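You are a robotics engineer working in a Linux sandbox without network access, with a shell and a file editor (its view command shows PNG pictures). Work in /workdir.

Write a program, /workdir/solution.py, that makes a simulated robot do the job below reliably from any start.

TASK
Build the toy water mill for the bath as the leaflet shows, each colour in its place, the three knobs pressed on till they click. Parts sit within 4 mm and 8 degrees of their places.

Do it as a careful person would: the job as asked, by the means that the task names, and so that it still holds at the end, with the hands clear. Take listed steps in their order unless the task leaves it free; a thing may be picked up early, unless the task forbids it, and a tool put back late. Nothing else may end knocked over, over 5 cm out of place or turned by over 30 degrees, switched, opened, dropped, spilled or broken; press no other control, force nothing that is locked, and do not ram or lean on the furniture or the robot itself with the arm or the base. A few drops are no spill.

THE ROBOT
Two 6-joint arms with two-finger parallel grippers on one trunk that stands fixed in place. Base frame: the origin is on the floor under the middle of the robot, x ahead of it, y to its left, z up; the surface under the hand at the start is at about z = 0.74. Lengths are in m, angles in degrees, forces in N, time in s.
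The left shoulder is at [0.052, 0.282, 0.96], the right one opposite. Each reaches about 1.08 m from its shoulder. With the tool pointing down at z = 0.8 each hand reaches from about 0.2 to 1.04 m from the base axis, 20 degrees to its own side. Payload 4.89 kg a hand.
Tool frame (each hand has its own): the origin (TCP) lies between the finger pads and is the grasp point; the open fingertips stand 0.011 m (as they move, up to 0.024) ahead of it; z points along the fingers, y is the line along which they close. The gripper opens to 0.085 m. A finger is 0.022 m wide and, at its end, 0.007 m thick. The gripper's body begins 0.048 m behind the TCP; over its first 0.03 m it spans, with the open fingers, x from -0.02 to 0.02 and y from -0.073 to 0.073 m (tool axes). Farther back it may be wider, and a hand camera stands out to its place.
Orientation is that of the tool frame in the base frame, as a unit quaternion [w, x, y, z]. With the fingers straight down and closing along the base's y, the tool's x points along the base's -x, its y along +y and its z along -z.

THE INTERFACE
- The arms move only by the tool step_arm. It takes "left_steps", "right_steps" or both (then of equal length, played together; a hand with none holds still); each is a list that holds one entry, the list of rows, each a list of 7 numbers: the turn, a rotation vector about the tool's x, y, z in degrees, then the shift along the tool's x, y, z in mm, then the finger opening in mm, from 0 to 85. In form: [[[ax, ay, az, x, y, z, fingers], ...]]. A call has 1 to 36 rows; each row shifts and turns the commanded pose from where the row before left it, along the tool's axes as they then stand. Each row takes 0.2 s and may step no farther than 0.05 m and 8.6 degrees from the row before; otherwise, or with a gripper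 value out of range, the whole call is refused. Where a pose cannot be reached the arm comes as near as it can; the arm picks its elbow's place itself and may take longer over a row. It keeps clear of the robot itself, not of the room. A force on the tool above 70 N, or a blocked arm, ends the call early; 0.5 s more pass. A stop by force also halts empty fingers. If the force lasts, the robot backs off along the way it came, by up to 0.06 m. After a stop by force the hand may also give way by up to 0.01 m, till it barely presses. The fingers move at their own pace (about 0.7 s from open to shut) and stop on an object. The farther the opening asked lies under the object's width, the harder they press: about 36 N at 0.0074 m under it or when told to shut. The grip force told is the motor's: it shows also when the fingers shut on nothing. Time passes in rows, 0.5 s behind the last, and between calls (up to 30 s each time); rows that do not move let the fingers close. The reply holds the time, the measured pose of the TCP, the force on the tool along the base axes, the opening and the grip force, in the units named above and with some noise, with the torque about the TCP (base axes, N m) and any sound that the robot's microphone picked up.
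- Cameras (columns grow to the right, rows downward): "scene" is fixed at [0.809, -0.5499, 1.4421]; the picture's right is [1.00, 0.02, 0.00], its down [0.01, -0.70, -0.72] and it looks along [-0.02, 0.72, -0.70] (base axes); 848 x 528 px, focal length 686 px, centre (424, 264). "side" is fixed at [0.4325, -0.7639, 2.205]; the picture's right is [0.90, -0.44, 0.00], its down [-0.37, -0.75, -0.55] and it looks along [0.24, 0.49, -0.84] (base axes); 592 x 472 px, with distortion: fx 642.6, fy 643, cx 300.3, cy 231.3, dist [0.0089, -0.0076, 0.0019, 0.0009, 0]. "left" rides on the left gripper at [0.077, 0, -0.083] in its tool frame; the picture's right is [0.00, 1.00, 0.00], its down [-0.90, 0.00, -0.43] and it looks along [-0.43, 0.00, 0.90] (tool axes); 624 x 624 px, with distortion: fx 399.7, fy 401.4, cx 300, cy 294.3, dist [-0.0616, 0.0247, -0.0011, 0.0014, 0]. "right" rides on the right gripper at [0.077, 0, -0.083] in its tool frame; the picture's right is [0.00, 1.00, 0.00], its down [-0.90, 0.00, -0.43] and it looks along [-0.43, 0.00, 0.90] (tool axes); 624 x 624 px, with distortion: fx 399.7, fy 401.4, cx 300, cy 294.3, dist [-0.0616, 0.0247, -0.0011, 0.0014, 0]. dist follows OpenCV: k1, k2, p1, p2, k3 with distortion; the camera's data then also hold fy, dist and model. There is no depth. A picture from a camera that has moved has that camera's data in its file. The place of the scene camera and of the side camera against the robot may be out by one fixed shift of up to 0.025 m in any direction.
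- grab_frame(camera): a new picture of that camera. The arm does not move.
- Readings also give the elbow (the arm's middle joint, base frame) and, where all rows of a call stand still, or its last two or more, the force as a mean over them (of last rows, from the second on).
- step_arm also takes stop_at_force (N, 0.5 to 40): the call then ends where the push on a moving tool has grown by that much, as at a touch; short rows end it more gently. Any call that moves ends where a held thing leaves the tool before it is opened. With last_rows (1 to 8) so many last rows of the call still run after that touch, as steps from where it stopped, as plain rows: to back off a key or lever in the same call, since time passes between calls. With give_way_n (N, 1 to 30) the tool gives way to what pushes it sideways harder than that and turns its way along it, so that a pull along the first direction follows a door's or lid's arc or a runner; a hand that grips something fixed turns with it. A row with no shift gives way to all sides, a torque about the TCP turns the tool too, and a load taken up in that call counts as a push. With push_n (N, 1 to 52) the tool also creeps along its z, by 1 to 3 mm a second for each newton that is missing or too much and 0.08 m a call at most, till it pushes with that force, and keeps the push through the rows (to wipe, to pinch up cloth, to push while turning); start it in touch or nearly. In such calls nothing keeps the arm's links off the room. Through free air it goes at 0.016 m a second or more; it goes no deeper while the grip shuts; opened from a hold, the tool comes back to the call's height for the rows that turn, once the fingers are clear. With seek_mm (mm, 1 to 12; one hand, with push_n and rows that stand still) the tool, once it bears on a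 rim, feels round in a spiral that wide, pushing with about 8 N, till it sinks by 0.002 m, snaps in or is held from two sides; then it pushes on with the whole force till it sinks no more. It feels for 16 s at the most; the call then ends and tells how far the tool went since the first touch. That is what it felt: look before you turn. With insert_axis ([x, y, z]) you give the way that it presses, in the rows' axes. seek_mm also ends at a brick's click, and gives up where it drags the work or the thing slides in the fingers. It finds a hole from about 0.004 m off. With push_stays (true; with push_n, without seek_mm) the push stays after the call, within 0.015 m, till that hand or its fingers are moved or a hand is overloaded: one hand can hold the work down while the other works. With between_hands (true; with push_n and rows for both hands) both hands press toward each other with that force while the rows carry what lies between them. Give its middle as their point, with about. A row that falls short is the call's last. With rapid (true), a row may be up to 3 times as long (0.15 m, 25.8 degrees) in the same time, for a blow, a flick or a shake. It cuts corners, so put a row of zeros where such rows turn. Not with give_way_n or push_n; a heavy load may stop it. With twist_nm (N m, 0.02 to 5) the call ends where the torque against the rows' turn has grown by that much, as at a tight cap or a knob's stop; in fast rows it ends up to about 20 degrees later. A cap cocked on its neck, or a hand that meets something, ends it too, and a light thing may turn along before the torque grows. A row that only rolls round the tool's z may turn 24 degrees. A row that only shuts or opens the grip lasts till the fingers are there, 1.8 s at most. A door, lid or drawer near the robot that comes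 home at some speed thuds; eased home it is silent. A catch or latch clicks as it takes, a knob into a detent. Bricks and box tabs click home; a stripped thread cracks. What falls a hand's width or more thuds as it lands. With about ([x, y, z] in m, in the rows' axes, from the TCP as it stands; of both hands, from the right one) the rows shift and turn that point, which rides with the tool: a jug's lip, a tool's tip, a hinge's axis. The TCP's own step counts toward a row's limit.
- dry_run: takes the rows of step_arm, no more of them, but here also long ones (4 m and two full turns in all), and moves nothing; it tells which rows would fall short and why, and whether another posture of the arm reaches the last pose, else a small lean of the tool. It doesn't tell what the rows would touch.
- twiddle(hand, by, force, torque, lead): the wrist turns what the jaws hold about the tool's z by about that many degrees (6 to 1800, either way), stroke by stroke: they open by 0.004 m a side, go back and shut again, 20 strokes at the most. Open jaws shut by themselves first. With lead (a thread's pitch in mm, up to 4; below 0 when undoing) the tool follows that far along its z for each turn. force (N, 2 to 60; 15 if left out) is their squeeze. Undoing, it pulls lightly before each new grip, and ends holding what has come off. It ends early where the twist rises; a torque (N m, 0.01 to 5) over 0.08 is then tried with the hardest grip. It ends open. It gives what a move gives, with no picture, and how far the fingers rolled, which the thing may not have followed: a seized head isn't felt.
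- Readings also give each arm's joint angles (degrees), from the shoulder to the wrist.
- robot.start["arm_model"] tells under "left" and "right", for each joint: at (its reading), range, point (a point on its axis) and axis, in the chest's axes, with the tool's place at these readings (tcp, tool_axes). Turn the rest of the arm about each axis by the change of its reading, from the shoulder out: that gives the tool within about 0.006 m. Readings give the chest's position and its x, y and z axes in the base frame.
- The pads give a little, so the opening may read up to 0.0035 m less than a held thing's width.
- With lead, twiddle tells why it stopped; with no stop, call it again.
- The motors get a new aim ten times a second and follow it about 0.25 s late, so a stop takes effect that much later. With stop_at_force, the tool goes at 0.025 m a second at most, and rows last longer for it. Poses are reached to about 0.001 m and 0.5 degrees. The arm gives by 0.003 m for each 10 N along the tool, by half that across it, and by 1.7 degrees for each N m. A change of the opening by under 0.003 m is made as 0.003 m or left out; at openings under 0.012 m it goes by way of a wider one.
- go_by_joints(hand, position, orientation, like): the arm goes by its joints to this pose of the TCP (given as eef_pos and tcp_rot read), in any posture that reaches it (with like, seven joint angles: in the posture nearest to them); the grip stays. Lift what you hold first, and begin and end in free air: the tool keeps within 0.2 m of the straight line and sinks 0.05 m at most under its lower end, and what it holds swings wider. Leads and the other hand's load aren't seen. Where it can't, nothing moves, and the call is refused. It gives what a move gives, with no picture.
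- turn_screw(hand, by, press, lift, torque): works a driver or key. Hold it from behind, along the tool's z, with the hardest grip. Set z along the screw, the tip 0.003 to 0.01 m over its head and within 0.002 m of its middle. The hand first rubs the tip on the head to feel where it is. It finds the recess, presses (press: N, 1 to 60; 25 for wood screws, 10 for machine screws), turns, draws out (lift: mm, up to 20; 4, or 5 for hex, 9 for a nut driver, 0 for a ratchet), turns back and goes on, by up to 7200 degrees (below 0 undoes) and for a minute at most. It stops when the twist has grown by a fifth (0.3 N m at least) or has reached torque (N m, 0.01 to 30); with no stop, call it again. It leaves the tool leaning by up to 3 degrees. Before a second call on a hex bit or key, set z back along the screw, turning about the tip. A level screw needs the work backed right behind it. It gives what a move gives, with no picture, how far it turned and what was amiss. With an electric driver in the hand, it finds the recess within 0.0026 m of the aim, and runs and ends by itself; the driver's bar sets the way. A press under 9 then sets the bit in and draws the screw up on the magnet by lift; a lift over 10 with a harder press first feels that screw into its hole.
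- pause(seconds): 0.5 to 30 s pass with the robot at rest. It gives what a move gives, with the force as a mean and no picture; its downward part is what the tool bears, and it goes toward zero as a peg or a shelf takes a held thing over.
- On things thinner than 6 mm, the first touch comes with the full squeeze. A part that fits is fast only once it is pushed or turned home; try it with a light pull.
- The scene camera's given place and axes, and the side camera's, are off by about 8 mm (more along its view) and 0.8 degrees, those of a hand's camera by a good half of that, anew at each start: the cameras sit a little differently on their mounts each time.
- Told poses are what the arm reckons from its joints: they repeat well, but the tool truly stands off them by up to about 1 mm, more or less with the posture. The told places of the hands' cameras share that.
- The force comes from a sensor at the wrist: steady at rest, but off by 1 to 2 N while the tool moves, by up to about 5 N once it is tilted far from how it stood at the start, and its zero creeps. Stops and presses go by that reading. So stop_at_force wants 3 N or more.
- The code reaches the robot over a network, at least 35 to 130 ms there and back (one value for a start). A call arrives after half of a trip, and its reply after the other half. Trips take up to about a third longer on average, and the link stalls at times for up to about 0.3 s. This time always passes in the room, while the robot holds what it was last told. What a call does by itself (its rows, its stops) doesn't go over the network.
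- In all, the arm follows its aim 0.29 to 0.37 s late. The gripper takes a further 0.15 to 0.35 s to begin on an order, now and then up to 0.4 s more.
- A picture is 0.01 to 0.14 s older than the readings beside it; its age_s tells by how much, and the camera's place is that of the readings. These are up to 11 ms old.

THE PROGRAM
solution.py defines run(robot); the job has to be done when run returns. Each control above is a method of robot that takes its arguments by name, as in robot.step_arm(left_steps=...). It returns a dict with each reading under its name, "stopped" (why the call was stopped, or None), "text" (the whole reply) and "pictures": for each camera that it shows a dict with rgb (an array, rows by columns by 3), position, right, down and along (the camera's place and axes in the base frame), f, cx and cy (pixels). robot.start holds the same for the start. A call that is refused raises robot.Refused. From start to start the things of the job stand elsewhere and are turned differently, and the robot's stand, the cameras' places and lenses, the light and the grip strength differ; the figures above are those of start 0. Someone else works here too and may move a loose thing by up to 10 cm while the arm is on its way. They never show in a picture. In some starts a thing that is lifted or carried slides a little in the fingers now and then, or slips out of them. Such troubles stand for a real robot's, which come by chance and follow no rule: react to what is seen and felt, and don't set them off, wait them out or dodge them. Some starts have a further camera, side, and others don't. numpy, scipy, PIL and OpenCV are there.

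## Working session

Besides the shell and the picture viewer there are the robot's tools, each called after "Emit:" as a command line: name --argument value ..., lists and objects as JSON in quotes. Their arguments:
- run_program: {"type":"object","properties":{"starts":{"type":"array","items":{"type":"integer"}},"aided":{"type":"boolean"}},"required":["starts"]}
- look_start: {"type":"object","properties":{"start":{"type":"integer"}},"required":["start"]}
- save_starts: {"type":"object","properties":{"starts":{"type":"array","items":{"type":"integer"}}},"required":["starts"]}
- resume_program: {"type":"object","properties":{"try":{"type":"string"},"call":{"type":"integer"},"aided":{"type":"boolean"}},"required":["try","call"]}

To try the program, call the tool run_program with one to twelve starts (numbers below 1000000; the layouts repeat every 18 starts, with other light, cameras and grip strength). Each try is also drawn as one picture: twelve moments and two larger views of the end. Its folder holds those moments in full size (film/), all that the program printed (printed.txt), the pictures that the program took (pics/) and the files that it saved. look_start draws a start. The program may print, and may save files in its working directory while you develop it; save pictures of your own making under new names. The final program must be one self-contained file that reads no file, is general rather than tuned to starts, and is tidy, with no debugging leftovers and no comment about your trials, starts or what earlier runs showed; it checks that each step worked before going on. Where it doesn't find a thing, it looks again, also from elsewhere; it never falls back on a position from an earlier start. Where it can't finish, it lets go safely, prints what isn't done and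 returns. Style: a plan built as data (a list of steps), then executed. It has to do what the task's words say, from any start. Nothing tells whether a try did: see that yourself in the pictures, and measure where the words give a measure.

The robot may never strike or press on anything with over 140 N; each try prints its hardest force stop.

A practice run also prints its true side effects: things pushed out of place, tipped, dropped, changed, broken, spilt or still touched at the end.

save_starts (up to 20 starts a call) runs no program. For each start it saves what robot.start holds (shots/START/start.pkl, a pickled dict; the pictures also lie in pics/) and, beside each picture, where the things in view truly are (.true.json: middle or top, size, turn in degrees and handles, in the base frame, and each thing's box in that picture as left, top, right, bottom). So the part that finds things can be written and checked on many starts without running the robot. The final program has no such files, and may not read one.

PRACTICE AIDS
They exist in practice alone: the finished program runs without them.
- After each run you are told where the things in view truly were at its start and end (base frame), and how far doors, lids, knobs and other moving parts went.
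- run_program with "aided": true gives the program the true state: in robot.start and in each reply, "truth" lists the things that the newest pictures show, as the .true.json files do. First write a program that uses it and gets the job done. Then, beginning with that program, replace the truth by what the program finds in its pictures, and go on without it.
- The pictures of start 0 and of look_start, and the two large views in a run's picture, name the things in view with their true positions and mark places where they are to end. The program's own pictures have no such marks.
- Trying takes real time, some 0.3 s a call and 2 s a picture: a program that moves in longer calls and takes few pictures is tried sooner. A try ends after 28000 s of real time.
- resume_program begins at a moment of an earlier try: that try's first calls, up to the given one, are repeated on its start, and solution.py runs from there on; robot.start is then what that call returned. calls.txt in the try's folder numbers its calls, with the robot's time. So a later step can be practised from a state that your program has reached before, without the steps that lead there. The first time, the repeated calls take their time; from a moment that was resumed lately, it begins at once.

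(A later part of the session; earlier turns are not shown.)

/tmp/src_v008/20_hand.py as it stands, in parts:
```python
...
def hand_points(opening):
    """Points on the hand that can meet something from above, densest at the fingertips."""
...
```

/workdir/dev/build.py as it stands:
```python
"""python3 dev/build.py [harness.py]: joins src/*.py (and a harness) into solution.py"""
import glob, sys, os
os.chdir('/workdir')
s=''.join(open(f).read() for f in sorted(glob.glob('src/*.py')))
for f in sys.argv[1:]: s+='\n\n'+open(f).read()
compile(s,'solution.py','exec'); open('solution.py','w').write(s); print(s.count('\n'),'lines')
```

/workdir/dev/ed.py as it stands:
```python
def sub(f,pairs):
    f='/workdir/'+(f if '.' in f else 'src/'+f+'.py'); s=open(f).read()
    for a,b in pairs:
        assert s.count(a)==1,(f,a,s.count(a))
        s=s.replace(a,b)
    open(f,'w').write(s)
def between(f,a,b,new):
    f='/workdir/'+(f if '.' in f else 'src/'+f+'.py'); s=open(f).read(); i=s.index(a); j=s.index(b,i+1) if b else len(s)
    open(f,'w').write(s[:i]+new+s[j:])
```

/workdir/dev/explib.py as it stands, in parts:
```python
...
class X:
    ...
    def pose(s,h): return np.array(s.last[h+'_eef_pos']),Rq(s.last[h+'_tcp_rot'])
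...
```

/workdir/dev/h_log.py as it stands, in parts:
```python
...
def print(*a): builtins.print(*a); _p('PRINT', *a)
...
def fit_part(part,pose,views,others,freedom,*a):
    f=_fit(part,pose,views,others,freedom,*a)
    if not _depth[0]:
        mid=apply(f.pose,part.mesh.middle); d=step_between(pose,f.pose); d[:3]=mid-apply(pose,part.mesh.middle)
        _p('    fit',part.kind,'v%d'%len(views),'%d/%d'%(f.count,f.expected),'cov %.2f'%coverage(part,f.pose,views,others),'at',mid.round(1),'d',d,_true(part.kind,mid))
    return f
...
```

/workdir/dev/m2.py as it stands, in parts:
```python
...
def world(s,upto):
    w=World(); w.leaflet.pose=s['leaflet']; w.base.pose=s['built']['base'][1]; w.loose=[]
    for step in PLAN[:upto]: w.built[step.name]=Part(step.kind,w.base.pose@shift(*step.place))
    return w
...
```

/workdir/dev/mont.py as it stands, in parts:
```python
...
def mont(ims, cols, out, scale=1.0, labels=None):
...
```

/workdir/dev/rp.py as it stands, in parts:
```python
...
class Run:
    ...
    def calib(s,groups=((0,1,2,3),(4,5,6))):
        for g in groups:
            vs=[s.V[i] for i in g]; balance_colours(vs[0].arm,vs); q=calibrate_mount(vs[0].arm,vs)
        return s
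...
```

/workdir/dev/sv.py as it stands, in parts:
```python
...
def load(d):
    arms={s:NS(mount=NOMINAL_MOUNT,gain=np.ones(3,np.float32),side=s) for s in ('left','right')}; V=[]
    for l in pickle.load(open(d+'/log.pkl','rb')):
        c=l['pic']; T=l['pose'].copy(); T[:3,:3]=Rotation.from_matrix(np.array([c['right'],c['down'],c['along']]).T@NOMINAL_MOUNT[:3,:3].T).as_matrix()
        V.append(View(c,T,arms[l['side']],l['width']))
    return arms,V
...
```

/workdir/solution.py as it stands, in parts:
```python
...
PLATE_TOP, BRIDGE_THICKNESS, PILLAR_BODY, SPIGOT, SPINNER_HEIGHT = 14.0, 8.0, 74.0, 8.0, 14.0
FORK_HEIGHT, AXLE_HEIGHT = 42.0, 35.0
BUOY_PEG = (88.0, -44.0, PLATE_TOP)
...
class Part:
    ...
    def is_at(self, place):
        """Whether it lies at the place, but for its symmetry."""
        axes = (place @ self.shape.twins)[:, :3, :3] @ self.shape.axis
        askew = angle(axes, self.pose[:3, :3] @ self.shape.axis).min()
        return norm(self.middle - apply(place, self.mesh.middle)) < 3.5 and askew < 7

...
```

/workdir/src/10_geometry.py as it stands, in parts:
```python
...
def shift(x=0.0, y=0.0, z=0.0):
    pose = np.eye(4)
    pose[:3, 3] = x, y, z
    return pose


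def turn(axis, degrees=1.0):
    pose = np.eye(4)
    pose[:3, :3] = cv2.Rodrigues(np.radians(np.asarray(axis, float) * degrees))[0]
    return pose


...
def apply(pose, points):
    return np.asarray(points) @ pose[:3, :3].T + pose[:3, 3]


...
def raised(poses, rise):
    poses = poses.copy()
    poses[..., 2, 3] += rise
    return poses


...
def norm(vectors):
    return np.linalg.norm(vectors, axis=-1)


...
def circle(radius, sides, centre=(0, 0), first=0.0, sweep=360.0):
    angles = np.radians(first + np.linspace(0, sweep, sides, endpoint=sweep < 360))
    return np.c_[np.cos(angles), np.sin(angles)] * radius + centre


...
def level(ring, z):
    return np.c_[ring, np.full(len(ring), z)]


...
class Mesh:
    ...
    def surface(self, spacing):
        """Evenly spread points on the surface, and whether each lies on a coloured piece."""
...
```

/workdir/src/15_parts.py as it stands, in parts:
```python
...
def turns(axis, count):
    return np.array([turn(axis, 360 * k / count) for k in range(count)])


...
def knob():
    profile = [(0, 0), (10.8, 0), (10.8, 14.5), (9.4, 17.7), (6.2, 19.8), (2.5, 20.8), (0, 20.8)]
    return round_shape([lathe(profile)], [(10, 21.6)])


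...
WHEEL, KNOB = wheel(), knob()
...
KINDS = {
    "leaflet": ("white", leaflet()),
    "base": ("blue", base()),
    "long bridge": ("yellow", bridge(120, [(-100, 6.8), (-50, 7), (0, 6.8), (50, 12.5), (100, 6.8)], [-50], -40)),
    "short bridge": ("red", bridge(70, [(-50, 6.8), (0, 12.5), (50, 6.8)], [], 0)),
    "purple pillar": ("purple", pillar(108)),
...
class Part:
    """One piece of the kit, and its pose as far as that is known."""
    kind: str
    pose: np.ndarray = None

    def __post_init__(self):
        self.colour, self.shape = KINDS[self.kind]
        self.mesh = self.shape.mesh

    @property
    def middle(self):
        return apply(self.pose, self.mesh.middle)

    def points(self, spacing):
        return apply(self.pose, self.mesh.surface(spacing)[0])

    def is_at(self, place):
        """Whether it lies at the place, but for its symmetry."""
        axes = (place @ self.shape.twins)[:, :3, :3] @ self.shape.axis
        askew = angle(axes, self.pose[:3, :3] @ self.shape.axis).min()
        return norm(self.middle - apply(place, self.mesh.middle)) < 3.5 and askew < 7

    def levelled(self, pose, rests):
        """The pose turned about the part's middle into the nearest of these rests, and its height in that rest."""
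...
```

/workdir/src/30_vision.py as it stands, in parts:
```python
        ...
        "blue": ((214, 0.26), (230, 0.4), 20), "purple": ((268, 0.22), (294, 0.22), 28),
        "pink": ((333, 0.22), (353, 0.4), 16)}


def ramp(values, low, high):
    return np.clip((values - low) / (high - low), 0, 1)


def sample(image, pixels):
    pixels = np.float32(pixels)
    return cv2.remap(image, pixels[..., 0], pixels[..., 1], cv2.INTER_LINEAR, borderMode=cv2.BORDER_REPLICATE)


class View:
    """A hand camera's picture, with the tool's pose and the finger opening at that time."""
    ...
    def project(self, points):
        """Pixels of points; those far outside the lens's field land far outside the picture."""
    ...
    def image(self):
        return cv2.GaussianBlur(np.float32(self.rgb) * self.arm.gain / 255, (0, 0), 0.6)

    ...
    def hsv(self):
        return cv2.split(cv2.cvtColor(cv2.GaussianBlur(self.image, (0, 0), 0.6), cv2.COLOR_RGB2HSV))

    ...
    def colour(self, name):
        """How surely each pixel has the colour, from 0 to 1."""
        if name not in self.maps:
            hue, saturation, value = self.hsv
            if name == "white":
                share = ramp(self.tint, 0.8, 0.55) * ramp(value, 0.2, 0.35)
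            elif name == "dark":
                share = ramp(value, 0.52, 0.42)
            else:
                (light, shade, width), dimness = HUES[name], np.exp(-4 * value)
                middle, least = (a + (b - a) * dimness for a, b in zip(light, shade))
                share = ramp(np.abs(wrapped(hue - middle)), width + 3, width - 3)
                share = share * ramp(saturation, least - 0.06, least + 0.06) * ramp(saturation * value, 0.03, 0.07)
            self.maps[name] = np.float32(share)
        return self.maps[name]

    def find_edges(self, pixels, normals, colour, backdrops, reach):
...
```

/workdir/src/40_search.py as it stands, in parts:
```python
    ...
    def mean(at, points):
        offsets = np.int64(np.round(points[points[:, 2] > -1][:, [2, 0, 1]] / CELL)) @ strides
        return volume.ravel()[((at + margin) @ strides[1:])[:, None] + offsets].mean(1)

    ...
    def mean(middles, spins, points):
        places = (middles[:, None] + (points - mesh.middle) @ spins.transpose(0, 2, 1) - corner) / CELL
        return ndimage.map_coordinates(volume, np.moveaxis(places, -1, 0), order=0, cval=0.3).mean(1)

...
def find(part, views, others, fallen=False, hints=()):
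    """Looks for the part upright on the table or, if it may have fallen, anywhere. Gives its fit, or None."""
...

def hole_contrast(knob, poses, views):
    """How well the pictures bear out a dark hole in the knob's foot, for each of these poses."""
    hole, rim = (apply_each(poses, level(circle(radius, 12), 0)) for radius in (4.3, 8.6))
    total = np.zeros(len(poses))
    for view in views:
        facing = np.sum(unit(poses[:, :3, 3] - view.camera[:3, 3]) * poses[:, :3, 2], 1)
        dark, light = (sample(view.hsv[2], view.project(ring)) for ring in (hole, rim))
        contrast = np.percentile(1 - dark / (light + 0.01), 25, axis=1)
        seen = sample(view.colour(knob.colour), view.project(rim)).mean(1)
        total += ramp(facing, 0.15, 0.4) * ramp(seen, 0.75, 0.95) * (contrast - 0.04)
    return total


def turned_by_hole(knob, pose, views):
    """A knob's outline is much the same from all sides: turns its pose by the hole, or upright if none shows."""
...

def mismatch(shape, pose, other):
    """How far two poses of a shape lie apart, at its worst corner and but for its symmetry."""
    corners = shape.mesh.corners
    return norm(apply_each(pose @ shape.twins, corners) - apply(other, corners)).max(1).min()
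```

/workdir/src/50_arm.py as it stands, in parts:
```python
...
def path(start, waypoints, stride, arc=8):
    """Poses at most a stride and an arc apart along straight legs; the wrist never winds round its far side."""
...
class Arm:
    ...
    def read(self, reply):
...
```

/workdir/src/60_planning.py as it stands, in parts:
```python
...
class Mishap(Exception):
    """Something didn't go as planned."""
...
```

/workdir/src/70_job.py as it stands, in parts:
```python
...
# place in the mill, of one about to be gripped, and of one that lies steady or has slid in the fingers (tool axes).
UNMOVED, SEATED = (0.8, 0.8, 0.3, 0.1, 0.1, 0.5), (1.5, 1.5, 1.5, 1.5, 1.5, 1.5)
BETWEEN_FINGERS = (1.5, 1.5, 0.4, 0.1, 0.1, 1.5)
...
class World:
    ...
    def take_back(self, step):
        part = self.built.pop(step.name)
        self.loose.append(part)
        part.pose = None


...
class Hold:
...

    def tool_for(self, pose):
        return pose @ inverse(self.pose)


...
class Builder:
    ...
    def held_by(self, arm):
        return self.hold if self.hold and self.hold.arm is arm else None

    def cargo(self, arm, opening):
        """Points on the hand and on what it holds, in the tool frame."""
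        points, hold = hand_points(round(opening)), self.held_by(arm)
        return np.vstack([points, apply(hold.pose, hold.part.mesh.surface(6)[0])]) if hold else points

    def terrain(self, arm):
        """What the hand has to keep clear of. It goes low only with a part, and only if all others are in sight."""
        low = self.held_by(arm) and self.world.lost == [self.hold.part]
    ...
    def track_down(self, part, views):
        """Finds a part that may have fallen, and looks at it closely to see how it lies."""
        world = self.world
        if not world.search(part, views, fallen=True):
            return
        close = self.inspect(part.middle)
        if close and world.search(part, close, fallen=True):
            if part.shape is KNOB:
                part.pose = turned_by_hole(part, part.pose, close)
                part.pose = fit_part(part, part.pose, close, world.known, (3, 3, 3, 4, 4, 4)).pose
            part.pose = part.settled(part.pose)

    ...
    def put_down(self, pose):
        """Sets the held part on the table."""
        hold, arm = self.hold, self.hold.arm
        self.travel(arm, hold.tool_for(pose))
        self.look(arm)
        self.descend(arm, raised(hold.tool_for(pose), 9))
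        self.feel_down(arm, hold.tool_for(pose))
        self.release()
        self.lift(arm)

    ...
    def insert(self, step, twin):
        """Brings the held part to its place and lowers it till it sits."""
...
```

View /workdir/view/a.png

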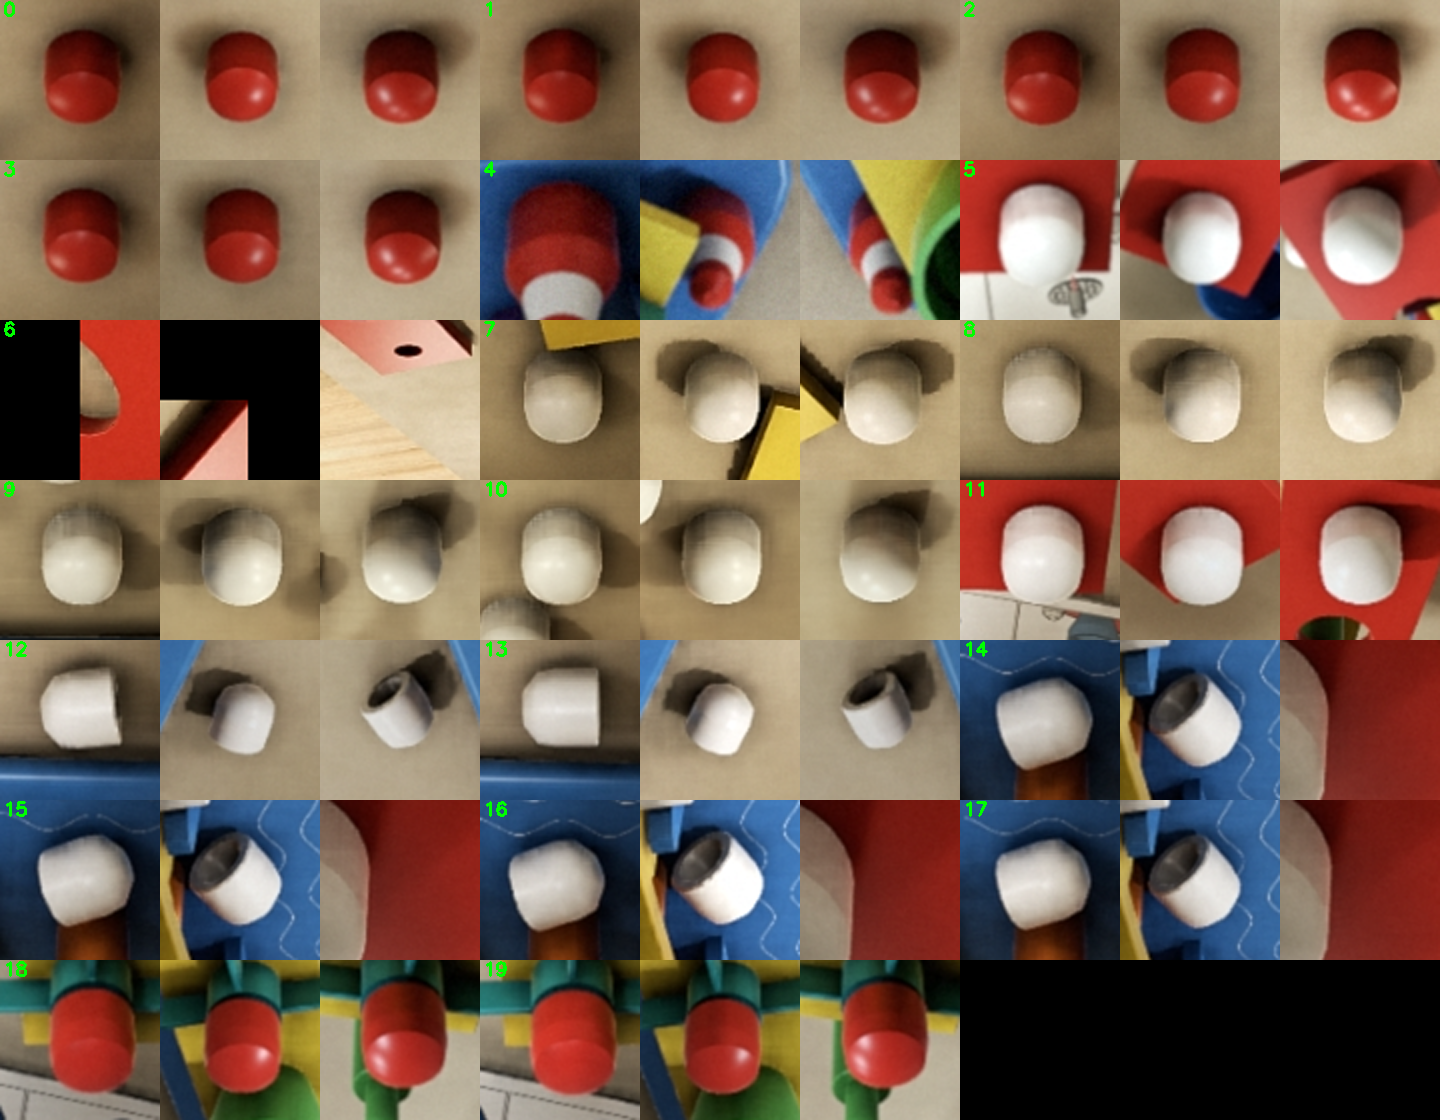

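```bash
cd /workdir/dev; cat > k2.py <<'E'
from rp import *
C=pickle.load(open('/tmp/knobs.pkl','rb'))
print([ (r[2,:3].round(2),r[2,3].round(1)) for r in KNOB.rests])
for n,c in enumerate(C):
    if n in (4,6): continue
    others=[Part(*o) for o in c['others']]; p=Part(c['kind']); V=c['views']; t=time.time()
    f0=find(p,V,others,True,[shift(*c['at']-p.mesh.middle)])
    mid=apply(f0.pose,p.mesh.middle) if f0 else c['at']
    tilts=[np.eye(4),turn(Y,180)]+[s@turn(Y,90) for s in turns(Z,8)]
    F=[fit_part(p,shift(*mid)@t_@shift(*-p.mesh.middle),V,others,(2,2,2,3,3,3) if k<2 else (2,2,2,5,5,15),(6,3,2.5)) for k,t_ in enumerate(tilts)]
    h=hole_contrast(p,np.array([f.pose for f in F]),V)
    old=turned_by_hole(p,shift(*mid-p.mesh.middle),V)
    print(n,'find',f0 and ('%.2f'%f0.support,f0.pose[:3,2].round(1)),'old',old[:3,2].round(1),'| up %.2f down %.2f'%(F[0].support,F[1].support),np.array([f.support for f in F[2:]]),'hole',h.round(2)[1:],'%.1fs'%(time.time()-t))
E
python3 k2.py
```

```text
[(array([0., 0., 1.]), np.float64(0.0)), (array([0.99, 0.16, 0.  ]), np.float64(10.7)), (array([ 0.,  0., -1.]), np.float64(20.8))]
0 find ('1.00', array([0., 0., 1.])) old [0. 0. 1.] | up 1.00 down 1.00 [0.6  0.49 0.54 0.57 0.58 0.58 0.6  0.5 ] hole [-0.54 -0.37 -0.07 -0.07 -0.13 -0.04 -0.17 -0.26 -0.11] 3.6s
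1 find ('1.00', array([ 0., -0.,  1.])) old [0. 0. 1.] | up 1.00 down 1.00 [0.59 0.51 0.55 0.53 0.59 0.57 0.55 0.49] hole [-0.62 -0.43 -0.08 -0.12 -0.   -0.04 -0.22 -0.22 -0.06] 3.8s
2 find ('1.00', array([0., 0., 1.])) old [0. 0. 1.] | up 1.00 down 1.00 [0.63 0.45 0.59 0.51 0.59 0.54 0.57 0.49] hole [-0.51 -0.29 -0.09 -0.03 -0.01 -0.05 -0.2  -0.29 -0.14] 3.6s
3 find ('1.00', array([-0., -0.,  1.])) old [0. 0. 1.] | up 1.00 down 1.00 [0.57 0.5  0.57 0.56 0.58 0.5  0.57 0.51] hole [-0.55 -0.41 -0.09 -0.11 -0.21 -0.12 -0.11 -0.14 -0.08] 3.5s
5 find ('1.00', array([-0.,  0.,  1.])) old [0. 0. 1.] | up 0.99 down 0.99 [0.6  0.65 0.59 0.5  0.59 0.55 0.57 0.5 ] hole [-0.75 -0.1  -0.    0.    0.    0.    0.    0.    0.  ] 4.0s
7 find None old [0. 0. 1.] | up 0.51 down 0.55 [0.48 0.34 0.36 0.34 0.41 0.38 0.47 0.33] hole [-0.18  0.    0.    0.    0.    0.    0.    0.    0.  ] 3.6s
8 find ('0.71', array([-0., -0.,  1.])) old [0. 0. 1.] | up 0.68 down 0.69 [0.5  0.48 0.43 0.44 0.49 0.42 0.43 0.5 ] hole [-0.39 -0.19  0.    0.    0.    0.    0.    0.   -0.02] 4.3s
9 find ('0.58', array([0., 0., 1.])) old [0. 0. 1.] | up 0.58 down 0.53 [0.44 0.44 0.39 0.35 0.44 0.4  0.45 0.3 ] hole [ 0.   -0.08  0.    0.    0.    0.    0.    0.    0.  ] 4.6s
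10 find ('0.68', array([-0.,  0.,  1.])) old [0. 0. 1.] | up 0.66 down 0.62 [0.42 0.41 0.41 0.45 0.45 0.34 0.42 0.45] hole [-0.1  -0.15  0.   -0.28 -0.21  0.    0.    0.   -0.06] 4.3s
11 find ('0.99', array([0., 0., 1.])) old [0. 0. 1.] | up 1.00 down 0.99 [0.73 0.64 0.66 0.42 0.61 0.57 0.52 0.53] hole [-0.39 -0.07 -0.04  0.    0.    0.    0.    0.    0.  ] 3.9s
12 find ('0.82', array([ 0.2, -1. ,  0. ])) old [0. 0. 1.] | up 0.53 down 0.60 [0.54 0.5  0.61 0.57 0.55 0.56 0.8  0.66] hole [-0.35  0.   -0.18 -0.32  0.    0.    0.    0.    0.  ] 4.2s
13 find ('0.79', array([ 0.1, -1. ,  0. ])) old [0. 0. 1.] | up 0.51 down 0.59 [0.56 0.48 0.58 0.42 0.57 0.59 0.78 0.57] hole [-0.3   0.   -0.25 -0.35  0.    0.    0.    0.    0.  ] 4.4s
14 find ('0.85', array([-0.6,  0.4,  0.7])) old [0. 0. 1.] | up 0.63 down 0.51 [0.48 0.62 0.92 0.93 0.53 0.45 0.5  0.75] hole [-0.06  0.    0.    0.    0.    0.    0.    0.   -0.37] 4.5s
15 find ('0.82', array([-0.4, -0.3,  0.8])) old [0. 0. 1.] | up 0.52 down 0.37 [0.48 0.55 0.91 0.91 0.52 0.42 0.61 0.77] hole [ 0.    0.    0.    0.    0.    0.    0.    0.   -0.45] 4.4s
16 find ('0.84', array([-0.7,  0.4,  0.6])) old [-0.5  0.9  0. ] | up 0.53 down 0.52 [0.55 0.54 0.9  0.91 0.51 0.47 0.56 0.78] hole [ 0.   0.   0.   0.   0.   0.   0.   0.  -0.5] 4.3s
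17 find ('0.84', array([-0.7,  0.4,  0.6])) old [0. 0. 1.] | up 0.55 down 0.38 [0.46 0.63 0.91 0.92 0.54 0.51 0.62 0.76] hole [ 0.    0.    0.    0.    0.    0.    0.    0.   -0.44] 4.5s
18 find ('0.96', array([-0., -0.,  1.])) old [-0.1 -1.   0.3] | up 0.97 down 0.96 [0.72 0.5  0.69 0.37 0.66 0.49 0.62 0.47] hole [-0.51 -0.2   0.   -0.04  0.    0.    0.    0.02  0.  ] 3.7s
19 find ('0.97', array([-0., -0.,  1.])) old [-0.2 -0.9  0.3] | up 0.97 down 0.94 [0.74 0.46 0.68 0.4  0.67 0.45 0.65 0.5 ] hole [-0.49 -0.18  0.   -0.01  0.    0.    0.    0.01  0.  ] 3.8s
```

```bash
cd /workdir; python3 - <<'E'
import sys; sys.path.insert(0,'/workdir/dev')
from ed import *
sub('30_vision',[
('''"pink": ((333, 0.22), (353, 0.4), 16)}
''','''"pink": ((330, 0.15), (372, 0.45), 25)}
# Pink differs from red by being paler: the saturation at which it ends, in light and in deep shade.
PINK_LIMIT = 0.55, 1.15
'''),
('''                share = share * ramp(saturation, least - 0.06, least + 0.06) * ramp(saturation * value, 0.03, 0.07)
''','''                share = share * ramp(saturation, least - 0.06, least + 0.06) * ramp(saturation * value, 0.03, 0.07)
                if name == "pink":
                    share = share * ramp(saturation - np.interp(dimness, (0, 1), PINK_LIMIT), 0.05, -0.05)
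''')])
s=open('src/40_search.py').read()
a=s.index('def hole_contrast'); b=s.index('def mismatch')
s=s[:a]+'''def shows_hole(knob, pose, views):
    """Whether the pictures bear out a dark hole in the foot of a knob at this pose."""
    contrasts = []
    for view in views:
        hole, rim = (view.project(apply(pose, level(circle(radius, 12), 0)))[None] for radius in (4.3, 9.2))
        if sample(view.colour(knob.colour), rim).mean() > 0.6:
            contrasts.append(np.median(1 - sample(view.hsv[2], hole) / (sample(view.hsv[2], rim) + 0.01)))
    return sum(contrasts) > 0.08 * len(contrasts)


def knob_pose(knob, views, others):
    """How a knob lies. Its outline is much the same upright and upside down, so there the hole decides."""
    tilts = [np.eye(4), turn(Y, 180), *turns(Z, 8) @ turn(Y, 90)]
    poses = shift(*knob.middle) @ tilts @ shift(*-knob.mesh.middle)
    upright, inverted, *lying = (fit_part(knob, pose, views, others, (2, 2, 2, 4, 4, 15), (6, 3, 2.5)) for pose in poses)
    standing = inverted if shows_hole(knob, inverted.pose, views) else upright
    return max(standing, *lying, key=lambda fit: fit.support).pose


'''+s[b:]
open('src/40_search.py','w').write(s)
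sub('70_job',[
('''                part.pose = turned_by_hole(part, part.pose, close)
                part.pose = fit_part(part, part.pose, close, world.known, (3, 3, 3, 4, 4, 4)).pose
''','''                part.pose = knob_pose(part, close, world.known)
'''),
('(1.5, 1.5, 1.5, 1.5, 1.5, 1.5)','(1.5, 1.5, 1.5, 0.4, 0.4, 1.5)'),
('''        """Points on the hand and on what it holds, in the tool frame."""
        points, hold = hand_points(round(opening)), self.held_by(arm)
        return np.vstack([points, apply(hold.pose, hold.part.mesh.surface(6)[0])]) if hold else points
''','''        """Points on the hand and on what it holds, in the tool frame."""
        points, hold = hand_points(round(opening)), self.held_by(arm)
        if not hold:
            return points
        return np.vstack([points, apply(hold.pose, hold.part.mesh.surface(6)[0]) - hold.sag * arm.aim[2, :3]])
'''),
('''    def tool_for(self, pose):
''','''    @property
    def sag(self):
        """How much lower than thought the part may hang."""
        return 0 if self.seen else 30

    def tool_for(self, pose):
'''),
('raised(hold.tool_for(pose), 9))','raised(hold.tool_for(pose), 9 + hold.sag))'),
('''            part.pose = None
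            raise Mishap(f"the {part.kind} isn't where it was")''','''            self.failed_tools.append(planned @ grasp.tool)
            part.pose = None
            raise Mishap(f"the {part.kind} isn't where it was")'''),
])
E
python3 dev/build.py dev/h_log.py; cd dev; cat lib.py; cat > k2.py <<'E'
from rp import *
C=pickle.load(open('/tmp/knobs.pkl','rb'))
for n,c in enumerate(C):
    if n in (4,6): continue
    others=[Part(*o) for o in c['others']]; p=Part(c['kind']); V=c['views']; t=time.time()
    p.pose=shift(*c['at']-p.mesh.middle); q=knob_pose(p,V,others)
    print(n,q[:3,2].round(2),apply(q,p.mesh.middle).round(1),'%.1fs'%(time.time()-t))
E
python3 k2.py; cat m4.py
```

```text
2184 lines
import glob, os
_D=os.path.dirname(os.path.abspath(__file__))
for _f in sorted(glob.glob(_D+'/../src/*.py')): exec(compile(open(_f).read(),_f,'exec'),globals())
np.set_printoptions(precision=2,suppress=True,linewidth=200)
0 [ 0.01 -0.    1.  ] [749.4  55.6 750.5] 0.3s
1 [0.   0.02 1.  ] [749.5  55.6 750.1] 0.3s
2 [ 0.01 -0.    1.  ] [674.9  85.4 750.1] 0.3s
3 [-0.   -0.01  1.  ] [674.9  85.5 750.2] 0.2s
5 [-0.    0.01  1.  ] [851.4 245.7 930.7] 0.3s
7 [0.02 0.02 1.  ] [732.   38.7 750.8] 0.3s
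8 [ 0.02 -0.    1.  ] [764.3 170.5 750.6] 0.3s
9 [0. 0. 1.] [758.9 190.9 751.1] 0.3s
10 [-0.    0.01  1.  ] [723.4 205.4 751.4] 0.3s
11 [ 0.01 -0.    1.  ] [894.9 236.2 928.9] 0.3s
12 [ 0.16 -0.99  0.05] [803.4 194.4 750.4] 0.3s
13 [ 0.03 -1.    0.01] [802.1 193.8 749.7] 0.3s
14 [-0.44  0.9   0.  ] [863.8 135.4 763.9] 0.3s
15 [-0.44  0.9   0.03] [863.6 135.5 764.3] 0.3s
16 [-0.45  0.89  0.02] [864.1 135.7 764. ] 0.3s
17 [-0.45  0.89  0.04] [864.  135.6 763.9] 0.3s
18 [-0.   -0.02  1.  ] [897.   35.9 863.3] 0.4s
19 [-0.01 -0.03  1.  ] [897.1  35.9 863.1] 0.4s
from rp import *
import re
# verify on survey views
for run in sys.argv[1:]:
    R=Run(run).calib(); st=pickle.load(open(R.dir+'/states.pkl','rb')); L=open(R.dir+'/out.txt').read().split('\n'); done=0
    for k,l in enumerate(L):
        if l.startswith('SURVEY') and k>5 and done<3:
            pics=[int(m.split('pic ')[1].split()[0]) for m in L[k:k+40] if 'LOOK' in m][:7]; V=[R.V[i] for i in pics]
            c=[c for c in sorted(st) if c>=R.at[pics[-1]]]
            if not c: continue
            w=world_at(R,c[0]); row=[]; done+=1; t=time.time()
            for step in PLAN:
                if step.name in w.built:
                    ok=w.seen_in_place(step,V); p=w.built[step.name]; f=fit_part(p,p.pose,V,w.known,SEATED,(2.5,))
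                    row.append('%s%s %d/%d %.1f'%('' if ok else '!!',step.name[:9],f.count,f.expected,norm(p.middle-apply(w.place_of(step),p.mesh.middle))))
            print(run,pics[0],'%.0fs'%(time.time()-t),'; '.join(row))
```

```bash
cd /workdir/dev; (python3 m4.py 014_start9 014_start3 014_start8 013_start0 > /tmp/m4.txt 2>&1 &); cat > c3.py <<'E'
from lib import *
import pickle
from collections import defaultdict
D=pickle.load(open('/tmp/col0.pkl','rb'))+pickle.load(open('/tmp/col1.pkl','rb'))
by=defaultdict(list)
for d in D:
    v=View.__new__(View); v.maps={}; v.hsv=[d[5][:,k][None] for k in range(3)]
    by[KINDS[d[3]][0]].append((v.colour('pink').mean(),d[5][:,3].mean()))
for c,x in by.items():
    x=np.array(x); print(c,'pink share pct',np.percentile(x[:,0],[1,3,10,50,90,97,99]).round(2))
E
python3 c3.py; cat > t1.py <<'E'
from rp import *
R=Run('014_start14').calib()
ims=[]
for i in (45,46,76,87,0,4,70,71):
    v=R.V[i]
    a=np.uint8(np.clip(v.image[...,::-1],0,1)**0.6*255)
    b=cv2.cvtColor(np.uint8(v.colour('pink')*255),cv2.COLOR_GRAY2BGR)
    ims+=[a,b]
mont(ims,4,'/workdir/view/a.png',0.5)
E
python3 t1.py; sleep 100; cat /tmp/m4.txt
```

```text
blue pink share pct [0.   0.   0.   0.   0.   0.01 0.02]
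yellow pink share pct [0.   0.   0.   0.   0.01 0.02 0.03]
red pink share pct [0.   0.   0.   0.01 0.17 0.24 0.29]
purple pink share pct [0.   0.   0.   0.04 0.12 0.17 0.3 ]
orange pink share pct [0.   0.   0.   0.   0.04 0.08 0.15]
green pink share pct [0. 0. 0. 0. 0. 0. 0.]
pink pink share pct [0.44 0.56 0.73 0.85 0.92 0.93 0.94]
teal pink share pct [0. 0. 0. 0. 0. 0. 0.]
white pink share pct [0. 0. 0. 0. 0. 0. 0.]
014_start9 19 1s red wheel 111/126 1.5; yellow wh 82/89 0.8
014_start9 33 1s red wheel 113/130 1.6; yellow wh 94/100 0.8
014_start9 47 1s red wheel 111/124 1.4; yellow wh 84/92 0.8; buoy 129/131 0.2
014_start3 40 1s red wheel 103/119 2.1; yellow wh 79/86 1.8; buoy 152/166 1.2; left oran 242/242 1.6; middle or 195/202 1.7; purple pi 208/226 0.6
014_start3 57 1s red wheel 67/79 1.8; yellow wh 54/56 1.7; buoy 136/149 0.9; left oran 126/148 0.8; middle or 122/129 0.7; purple pi 128/136 0.7; long brid 690/764 0.8
014_start3 70 1s red wheel 68/83 1.8; yellow wh 62/65 1.6; buoy 136/145 0.7; left oran 126/137 1.0; middle or 121/130 0.7; purple pi 128/134 0.6; long brid 708/753 0.8
014_start8 14 0s red wheel 103/109 1.8
014_start8 90 3s red wheel 66/74 1.7; yellow wh 36/40 2.6; buoy 98/99 1.2; left oran 90/91 1.2; middle or 79/82 0.8; purple pi 83/89 0.8; long brid 419/450 0.9; pink whee 75/82 2.0; spinner 35/40 1.0; small fun 59/62 1.4; red knob 86/93 0.6; left gree 158/168 0.9; middle gr 200/201 0.8
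014_start8 122 3s red wheel 69/81 1.6; yellow wh 48/53 2.7; buoy 104/106 1.6; left oran 92/103 1.0; middle or 68/70 1.0; purple pi 89/97 0.9; long brid 441/449 0.8; pink whee 60/63 1.8; spinner 41/47 1.3; small fun 60/63 1.6; red knob 92/97 0.2; left gree 108/116 0.9; middle gr 113/117 0.4; short bri 312/326 0.5; left whit 22/22 1.0; middle wh 22/23 0.9
013_start0 24 1s red wheel 122/135 0.9; yellow wh 99/102 0.9; buoy 126/126 0.5
013_start0 100 3s red wheel 49/71 0.8; yellow wh 53/55 0.7; buoy 134/134 0.6; left oran 102/104 0.8; middle or 61/62 0.8; purple pi 81/92 0.7; long brid 464/474 0.3; pink whee 73/82 1.0; spinner 68/74 0.5; small fun 70/79 1.3; red knob 80/81 1.0; left gree 108/121 0.8; middle gr 153/158 1.0; short bri 491/499 0.4
013_start0 121 3s red wheel 62/78 1.0; yellow wh 48/53 0.9; buoy 139/141 0.5; left oran 99/100 0.6; middle or 63/65 1.4; purple pi 69/78 1.2; long brid 478/492 0.5; pink whee 65/71 1.0; spinner 52/61 1.2; small fun 72/83 1.1; red knob 85/92 1.5; left gree 139/142 1.0; middle gr 125/133 1.7; short bri 299/311 0.4; left whit 30/30 0.7; middle wh 52/55 0.6
```

View /workdir/view/a.png

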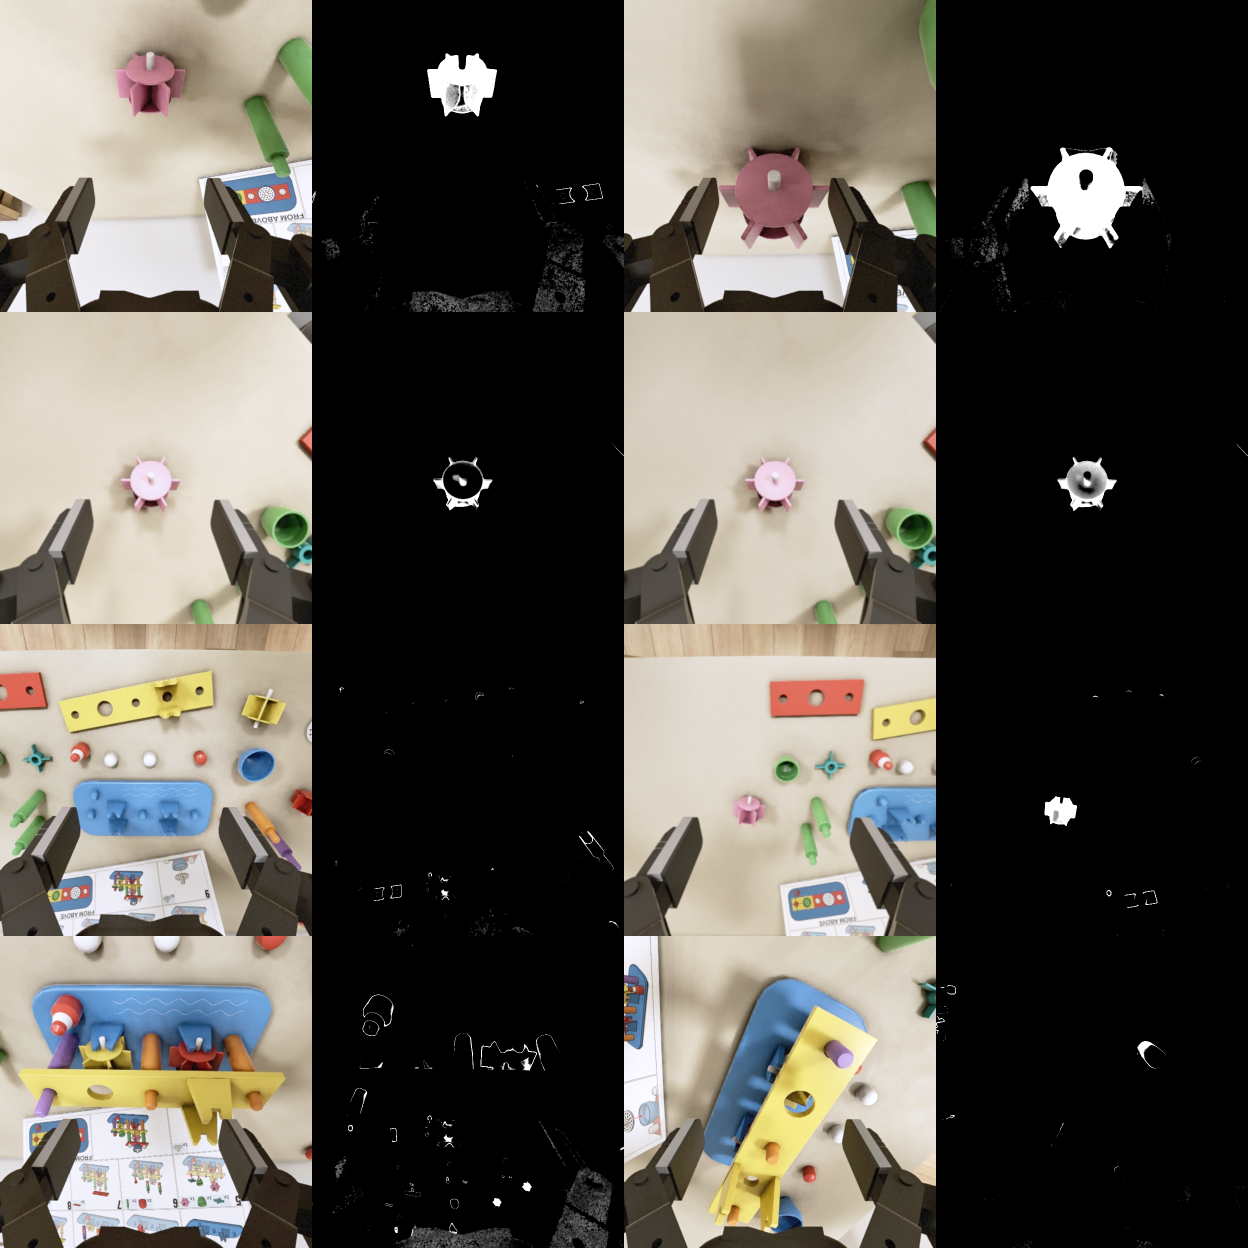

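```bash
cd /workdir/dev; cat > s1.py <<'E'
import re,glob,numpy as np,sys
from collections import defaultdict
np.set_printoptions(precision=2,suppress=True)
D=defaultdict(list)
for f in glob.glob('../runs/%s*/out.txt'%sys.argv[1]):
    for l in open(f):
        m=re.match(r'\s+check (.*) (True|False) v(\d+) (\d+)/(\d+) cov (\S+) off \[(.*?)\]\s*(?:true-est \[(.*?)\] tilt (\d+))?',l)
        if m:
            off=np.array(m[7].split(),float); te=np.array(m[8].split(),float) if m[8] else np.full(3,np.nan)
            D[m[1]].append([m[2]=='True',int(m[4])/max(int(m[5]),1),np.linalg.norm(off),*off,*(off+te),float(m[9] or 0)])
for k,v in D.items():
    v=np.array(v); ok=v[v[:,0]>0]
    print('%-22s n%3d false%2d supp min %.2f p5 %.2f |off| p95 %.1f max %.1f'%(k,len(v),(v[:,0]==0).sum(),ok[:,1].min(),np.percentile(ok[:,1],5),np.percentile(ok[:,2],95),ok[:,2].max()),'off',ok[:,3:6].mean(0),'true off',np.nanmedian(ok[:,6:9],0),'sd',np.nanstd(ok[:,6:9],0),'tilt',ok[:,9].max())
E
python3 s1.py '01[1-4]' 2>&1 | grep -v Warn
```

```text
  print('%-22s n%3d false%2d supp min %.2f p5 %.2f |off| p95 %.1f max %.1f'%(k,len(v),(v[:,0]==0).sum(),ok[:,1].min(),np.percentile(ok[:,1],5),np.percentile(ok[:,2],95),ok[:,2].max()),'off',ok[:,3:6].mean(0),'true off',np.nanmedian(ok[:,6:9],0),'sd',np.nanstd(ok[:,6:9],0),'tilt',ok[:,9].max())
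  var = nanvar(a, axis=axis, dtype=dtype, out=out, ddof=ddof,
red wheel              n148 false 0 supp min 0.52 p5 0.74 |off| p95 2.2 max 2.4 off [-0.03 -0.18 -1.03] true off [-0.21 -0.43 -0.94] sd [0.78 0.42 0.07] tilt 117.0
yellow wheel           n139 false 0 supp min 0.57 p5 0.67 |off| p95 2.5 max 2.9 off [-0.18 -0.15 -0.9 ] true off [-0.08 -0.1  -0.94] sd [0.89 0.62 0.07] tilt 117.0
buoy                   n136 false 0 supp min 0.49 p5 0.54 |off| p95 1.6 max 2.7 off [-0.09 -0.15  0.15] true off [-0.31 -0.41  0.56] sd [0.74 0.66 0.07] tilt 0.0
left orange pillar     n128 false 0 supp min 0.54 p5 0.84 |off| p95 1.5 max 1.9 off [-0.08  0.28 -0.27] true off [-0.77  0.16  0.08] sd [1.13 0.62 0.07] tilt 0.0
middle orange pillar   n120 false 0 supp min 0.57 p5 0.61 |off| p95 1.9 max 2.5 off [-0.33  0.24  0.23] true off [-0.28  0.45  0.07] sd [0.55 0.68 0.06] tilt 0.0
purple pillar          n118 false 0 supp min 0.57 p5 0.60 |off| p95 1.9 max 2.2 off [0.22 0.11 0.15] true off [0.01 0.28 0.06] sd [0.76 0.67 0.05] tilt 0.0
long bridge            n114 false 0 supp min 0.69 p5 0.70 |off| p95 2.4 max 2.7 off [ 0.5   0.21 -0.14] true off [ 0.18 -0.1   0.06] sd [0.89 0.76 0.06] tilt 0.0
pink wheel             n 86 false 0 supp min 0.63 p5 0.82 |off| p95 2.1 max 2.4 off [-0.31 -0.17 -0.88] true off [-0.21 -0.4  -0.93] sd [0.88 0.73 0.06] tilt 117.0
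spinner                n 75 false10 supp min 0.56 p5 0.67 |off| p95 2.4 max 3.3 off [ 0.25  0.18 -0.15] true off [ 0.1  -0.09  0.06] sd [1.33 0.98 0.08] tilt 0.0
small funnel           n 74 false 0 supp min 0.70 p5 0.87 |off| p95 2.2 max 2.5 off [ 0.11 -0.22 -0.38] true off [-0.03 -0.36  0.06] sd [0.59 0.63 0.06] tilt 0.0
red knob               n 59 false 0 supp min 0.76 p5 0.82 |off| p95 2.1 max 2.9 off [0.27 0.01 0.95] true off [nan nan nan] sd [nan nan nan] tilt 0.0
left green pillar      n 58 false 0 supp min 0.70 p5 0.80 |off| p95 1.3 max 1.5 off [ 0.07 -0.09 -0.03] true off [ 0.13 -0.02 -0.4 ] sd [0.84 0.91 0.37] tilt 0.0
middle green pillar    n 55 false 0 supp min 0.72 p5 0.88 |off| p95 1.2 max 1.6 off [-0.05 -0.08 -0.06] true off [ 0.29  0.1  -0.38] sd [0.77 0.88 0.43] tilt 0.0
short bridge           n 51 false 0 supp min 0.64 p5 0.91 |off| p95 1.2 max 1.7 off [ 0.15  0.21 -0.07] true off [0.   0.29 0.06] sd [0.49 0.68 0.07] tilt 0.0
left white knob        n 48 false 0 supp min 0.67 p5 0.82 |off| p95 1.9 max 2.1 off [0.06 0.24 0.29] true off [nan nan nan] sd [nan nan nan] tilt 0.0
middle white knob      n 40 false 0 supp min 0.81 p5 0.89 |off| p95 1.8 max 2.2 off [0.22 0.02 0.72] true off [nan nan nan] sd [nan nan nan] tilt 0.0
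large funnel           n 33 false 0 supp min 0.83 p5 0.85 |off| p95 1.0 max 1.5 off [-0.16  0.02  0.27] true off [ 0.   -0.14  0.03] sd [0.49 0.53 0.05] tilt 0.0
sieve                  n 25 false 2 supp min 0.00 p5 0.00 |off| p95 1.1 max 1.1 off [-0.17 -0.07  0.01] true off [-0.62 -0.04  0.04] sd [0.88 0.45 0.04] tilt 0.0
```

```bash
cd /workdir; python3 - <<'E'
import sys; sys.path.insert(0,'/workdir/dev')
from ed import *
sub('15_parts',[('42.0, 35.0','42.0, 34.0'),
('''        return norm(self.middle - apply(place, self.mesh.middle)) < 3.5 and askew < 7''',
'''        return norm((self.middle - apply(place, self.mesh.middle)) / (5, 5, 3.5)) < 1 and askew < 7''')])
E
python3 dev/build.py dev/h_log.py; grep -n "FORCED" solution.py | wc -l
```

```text
2184 lines
0
```

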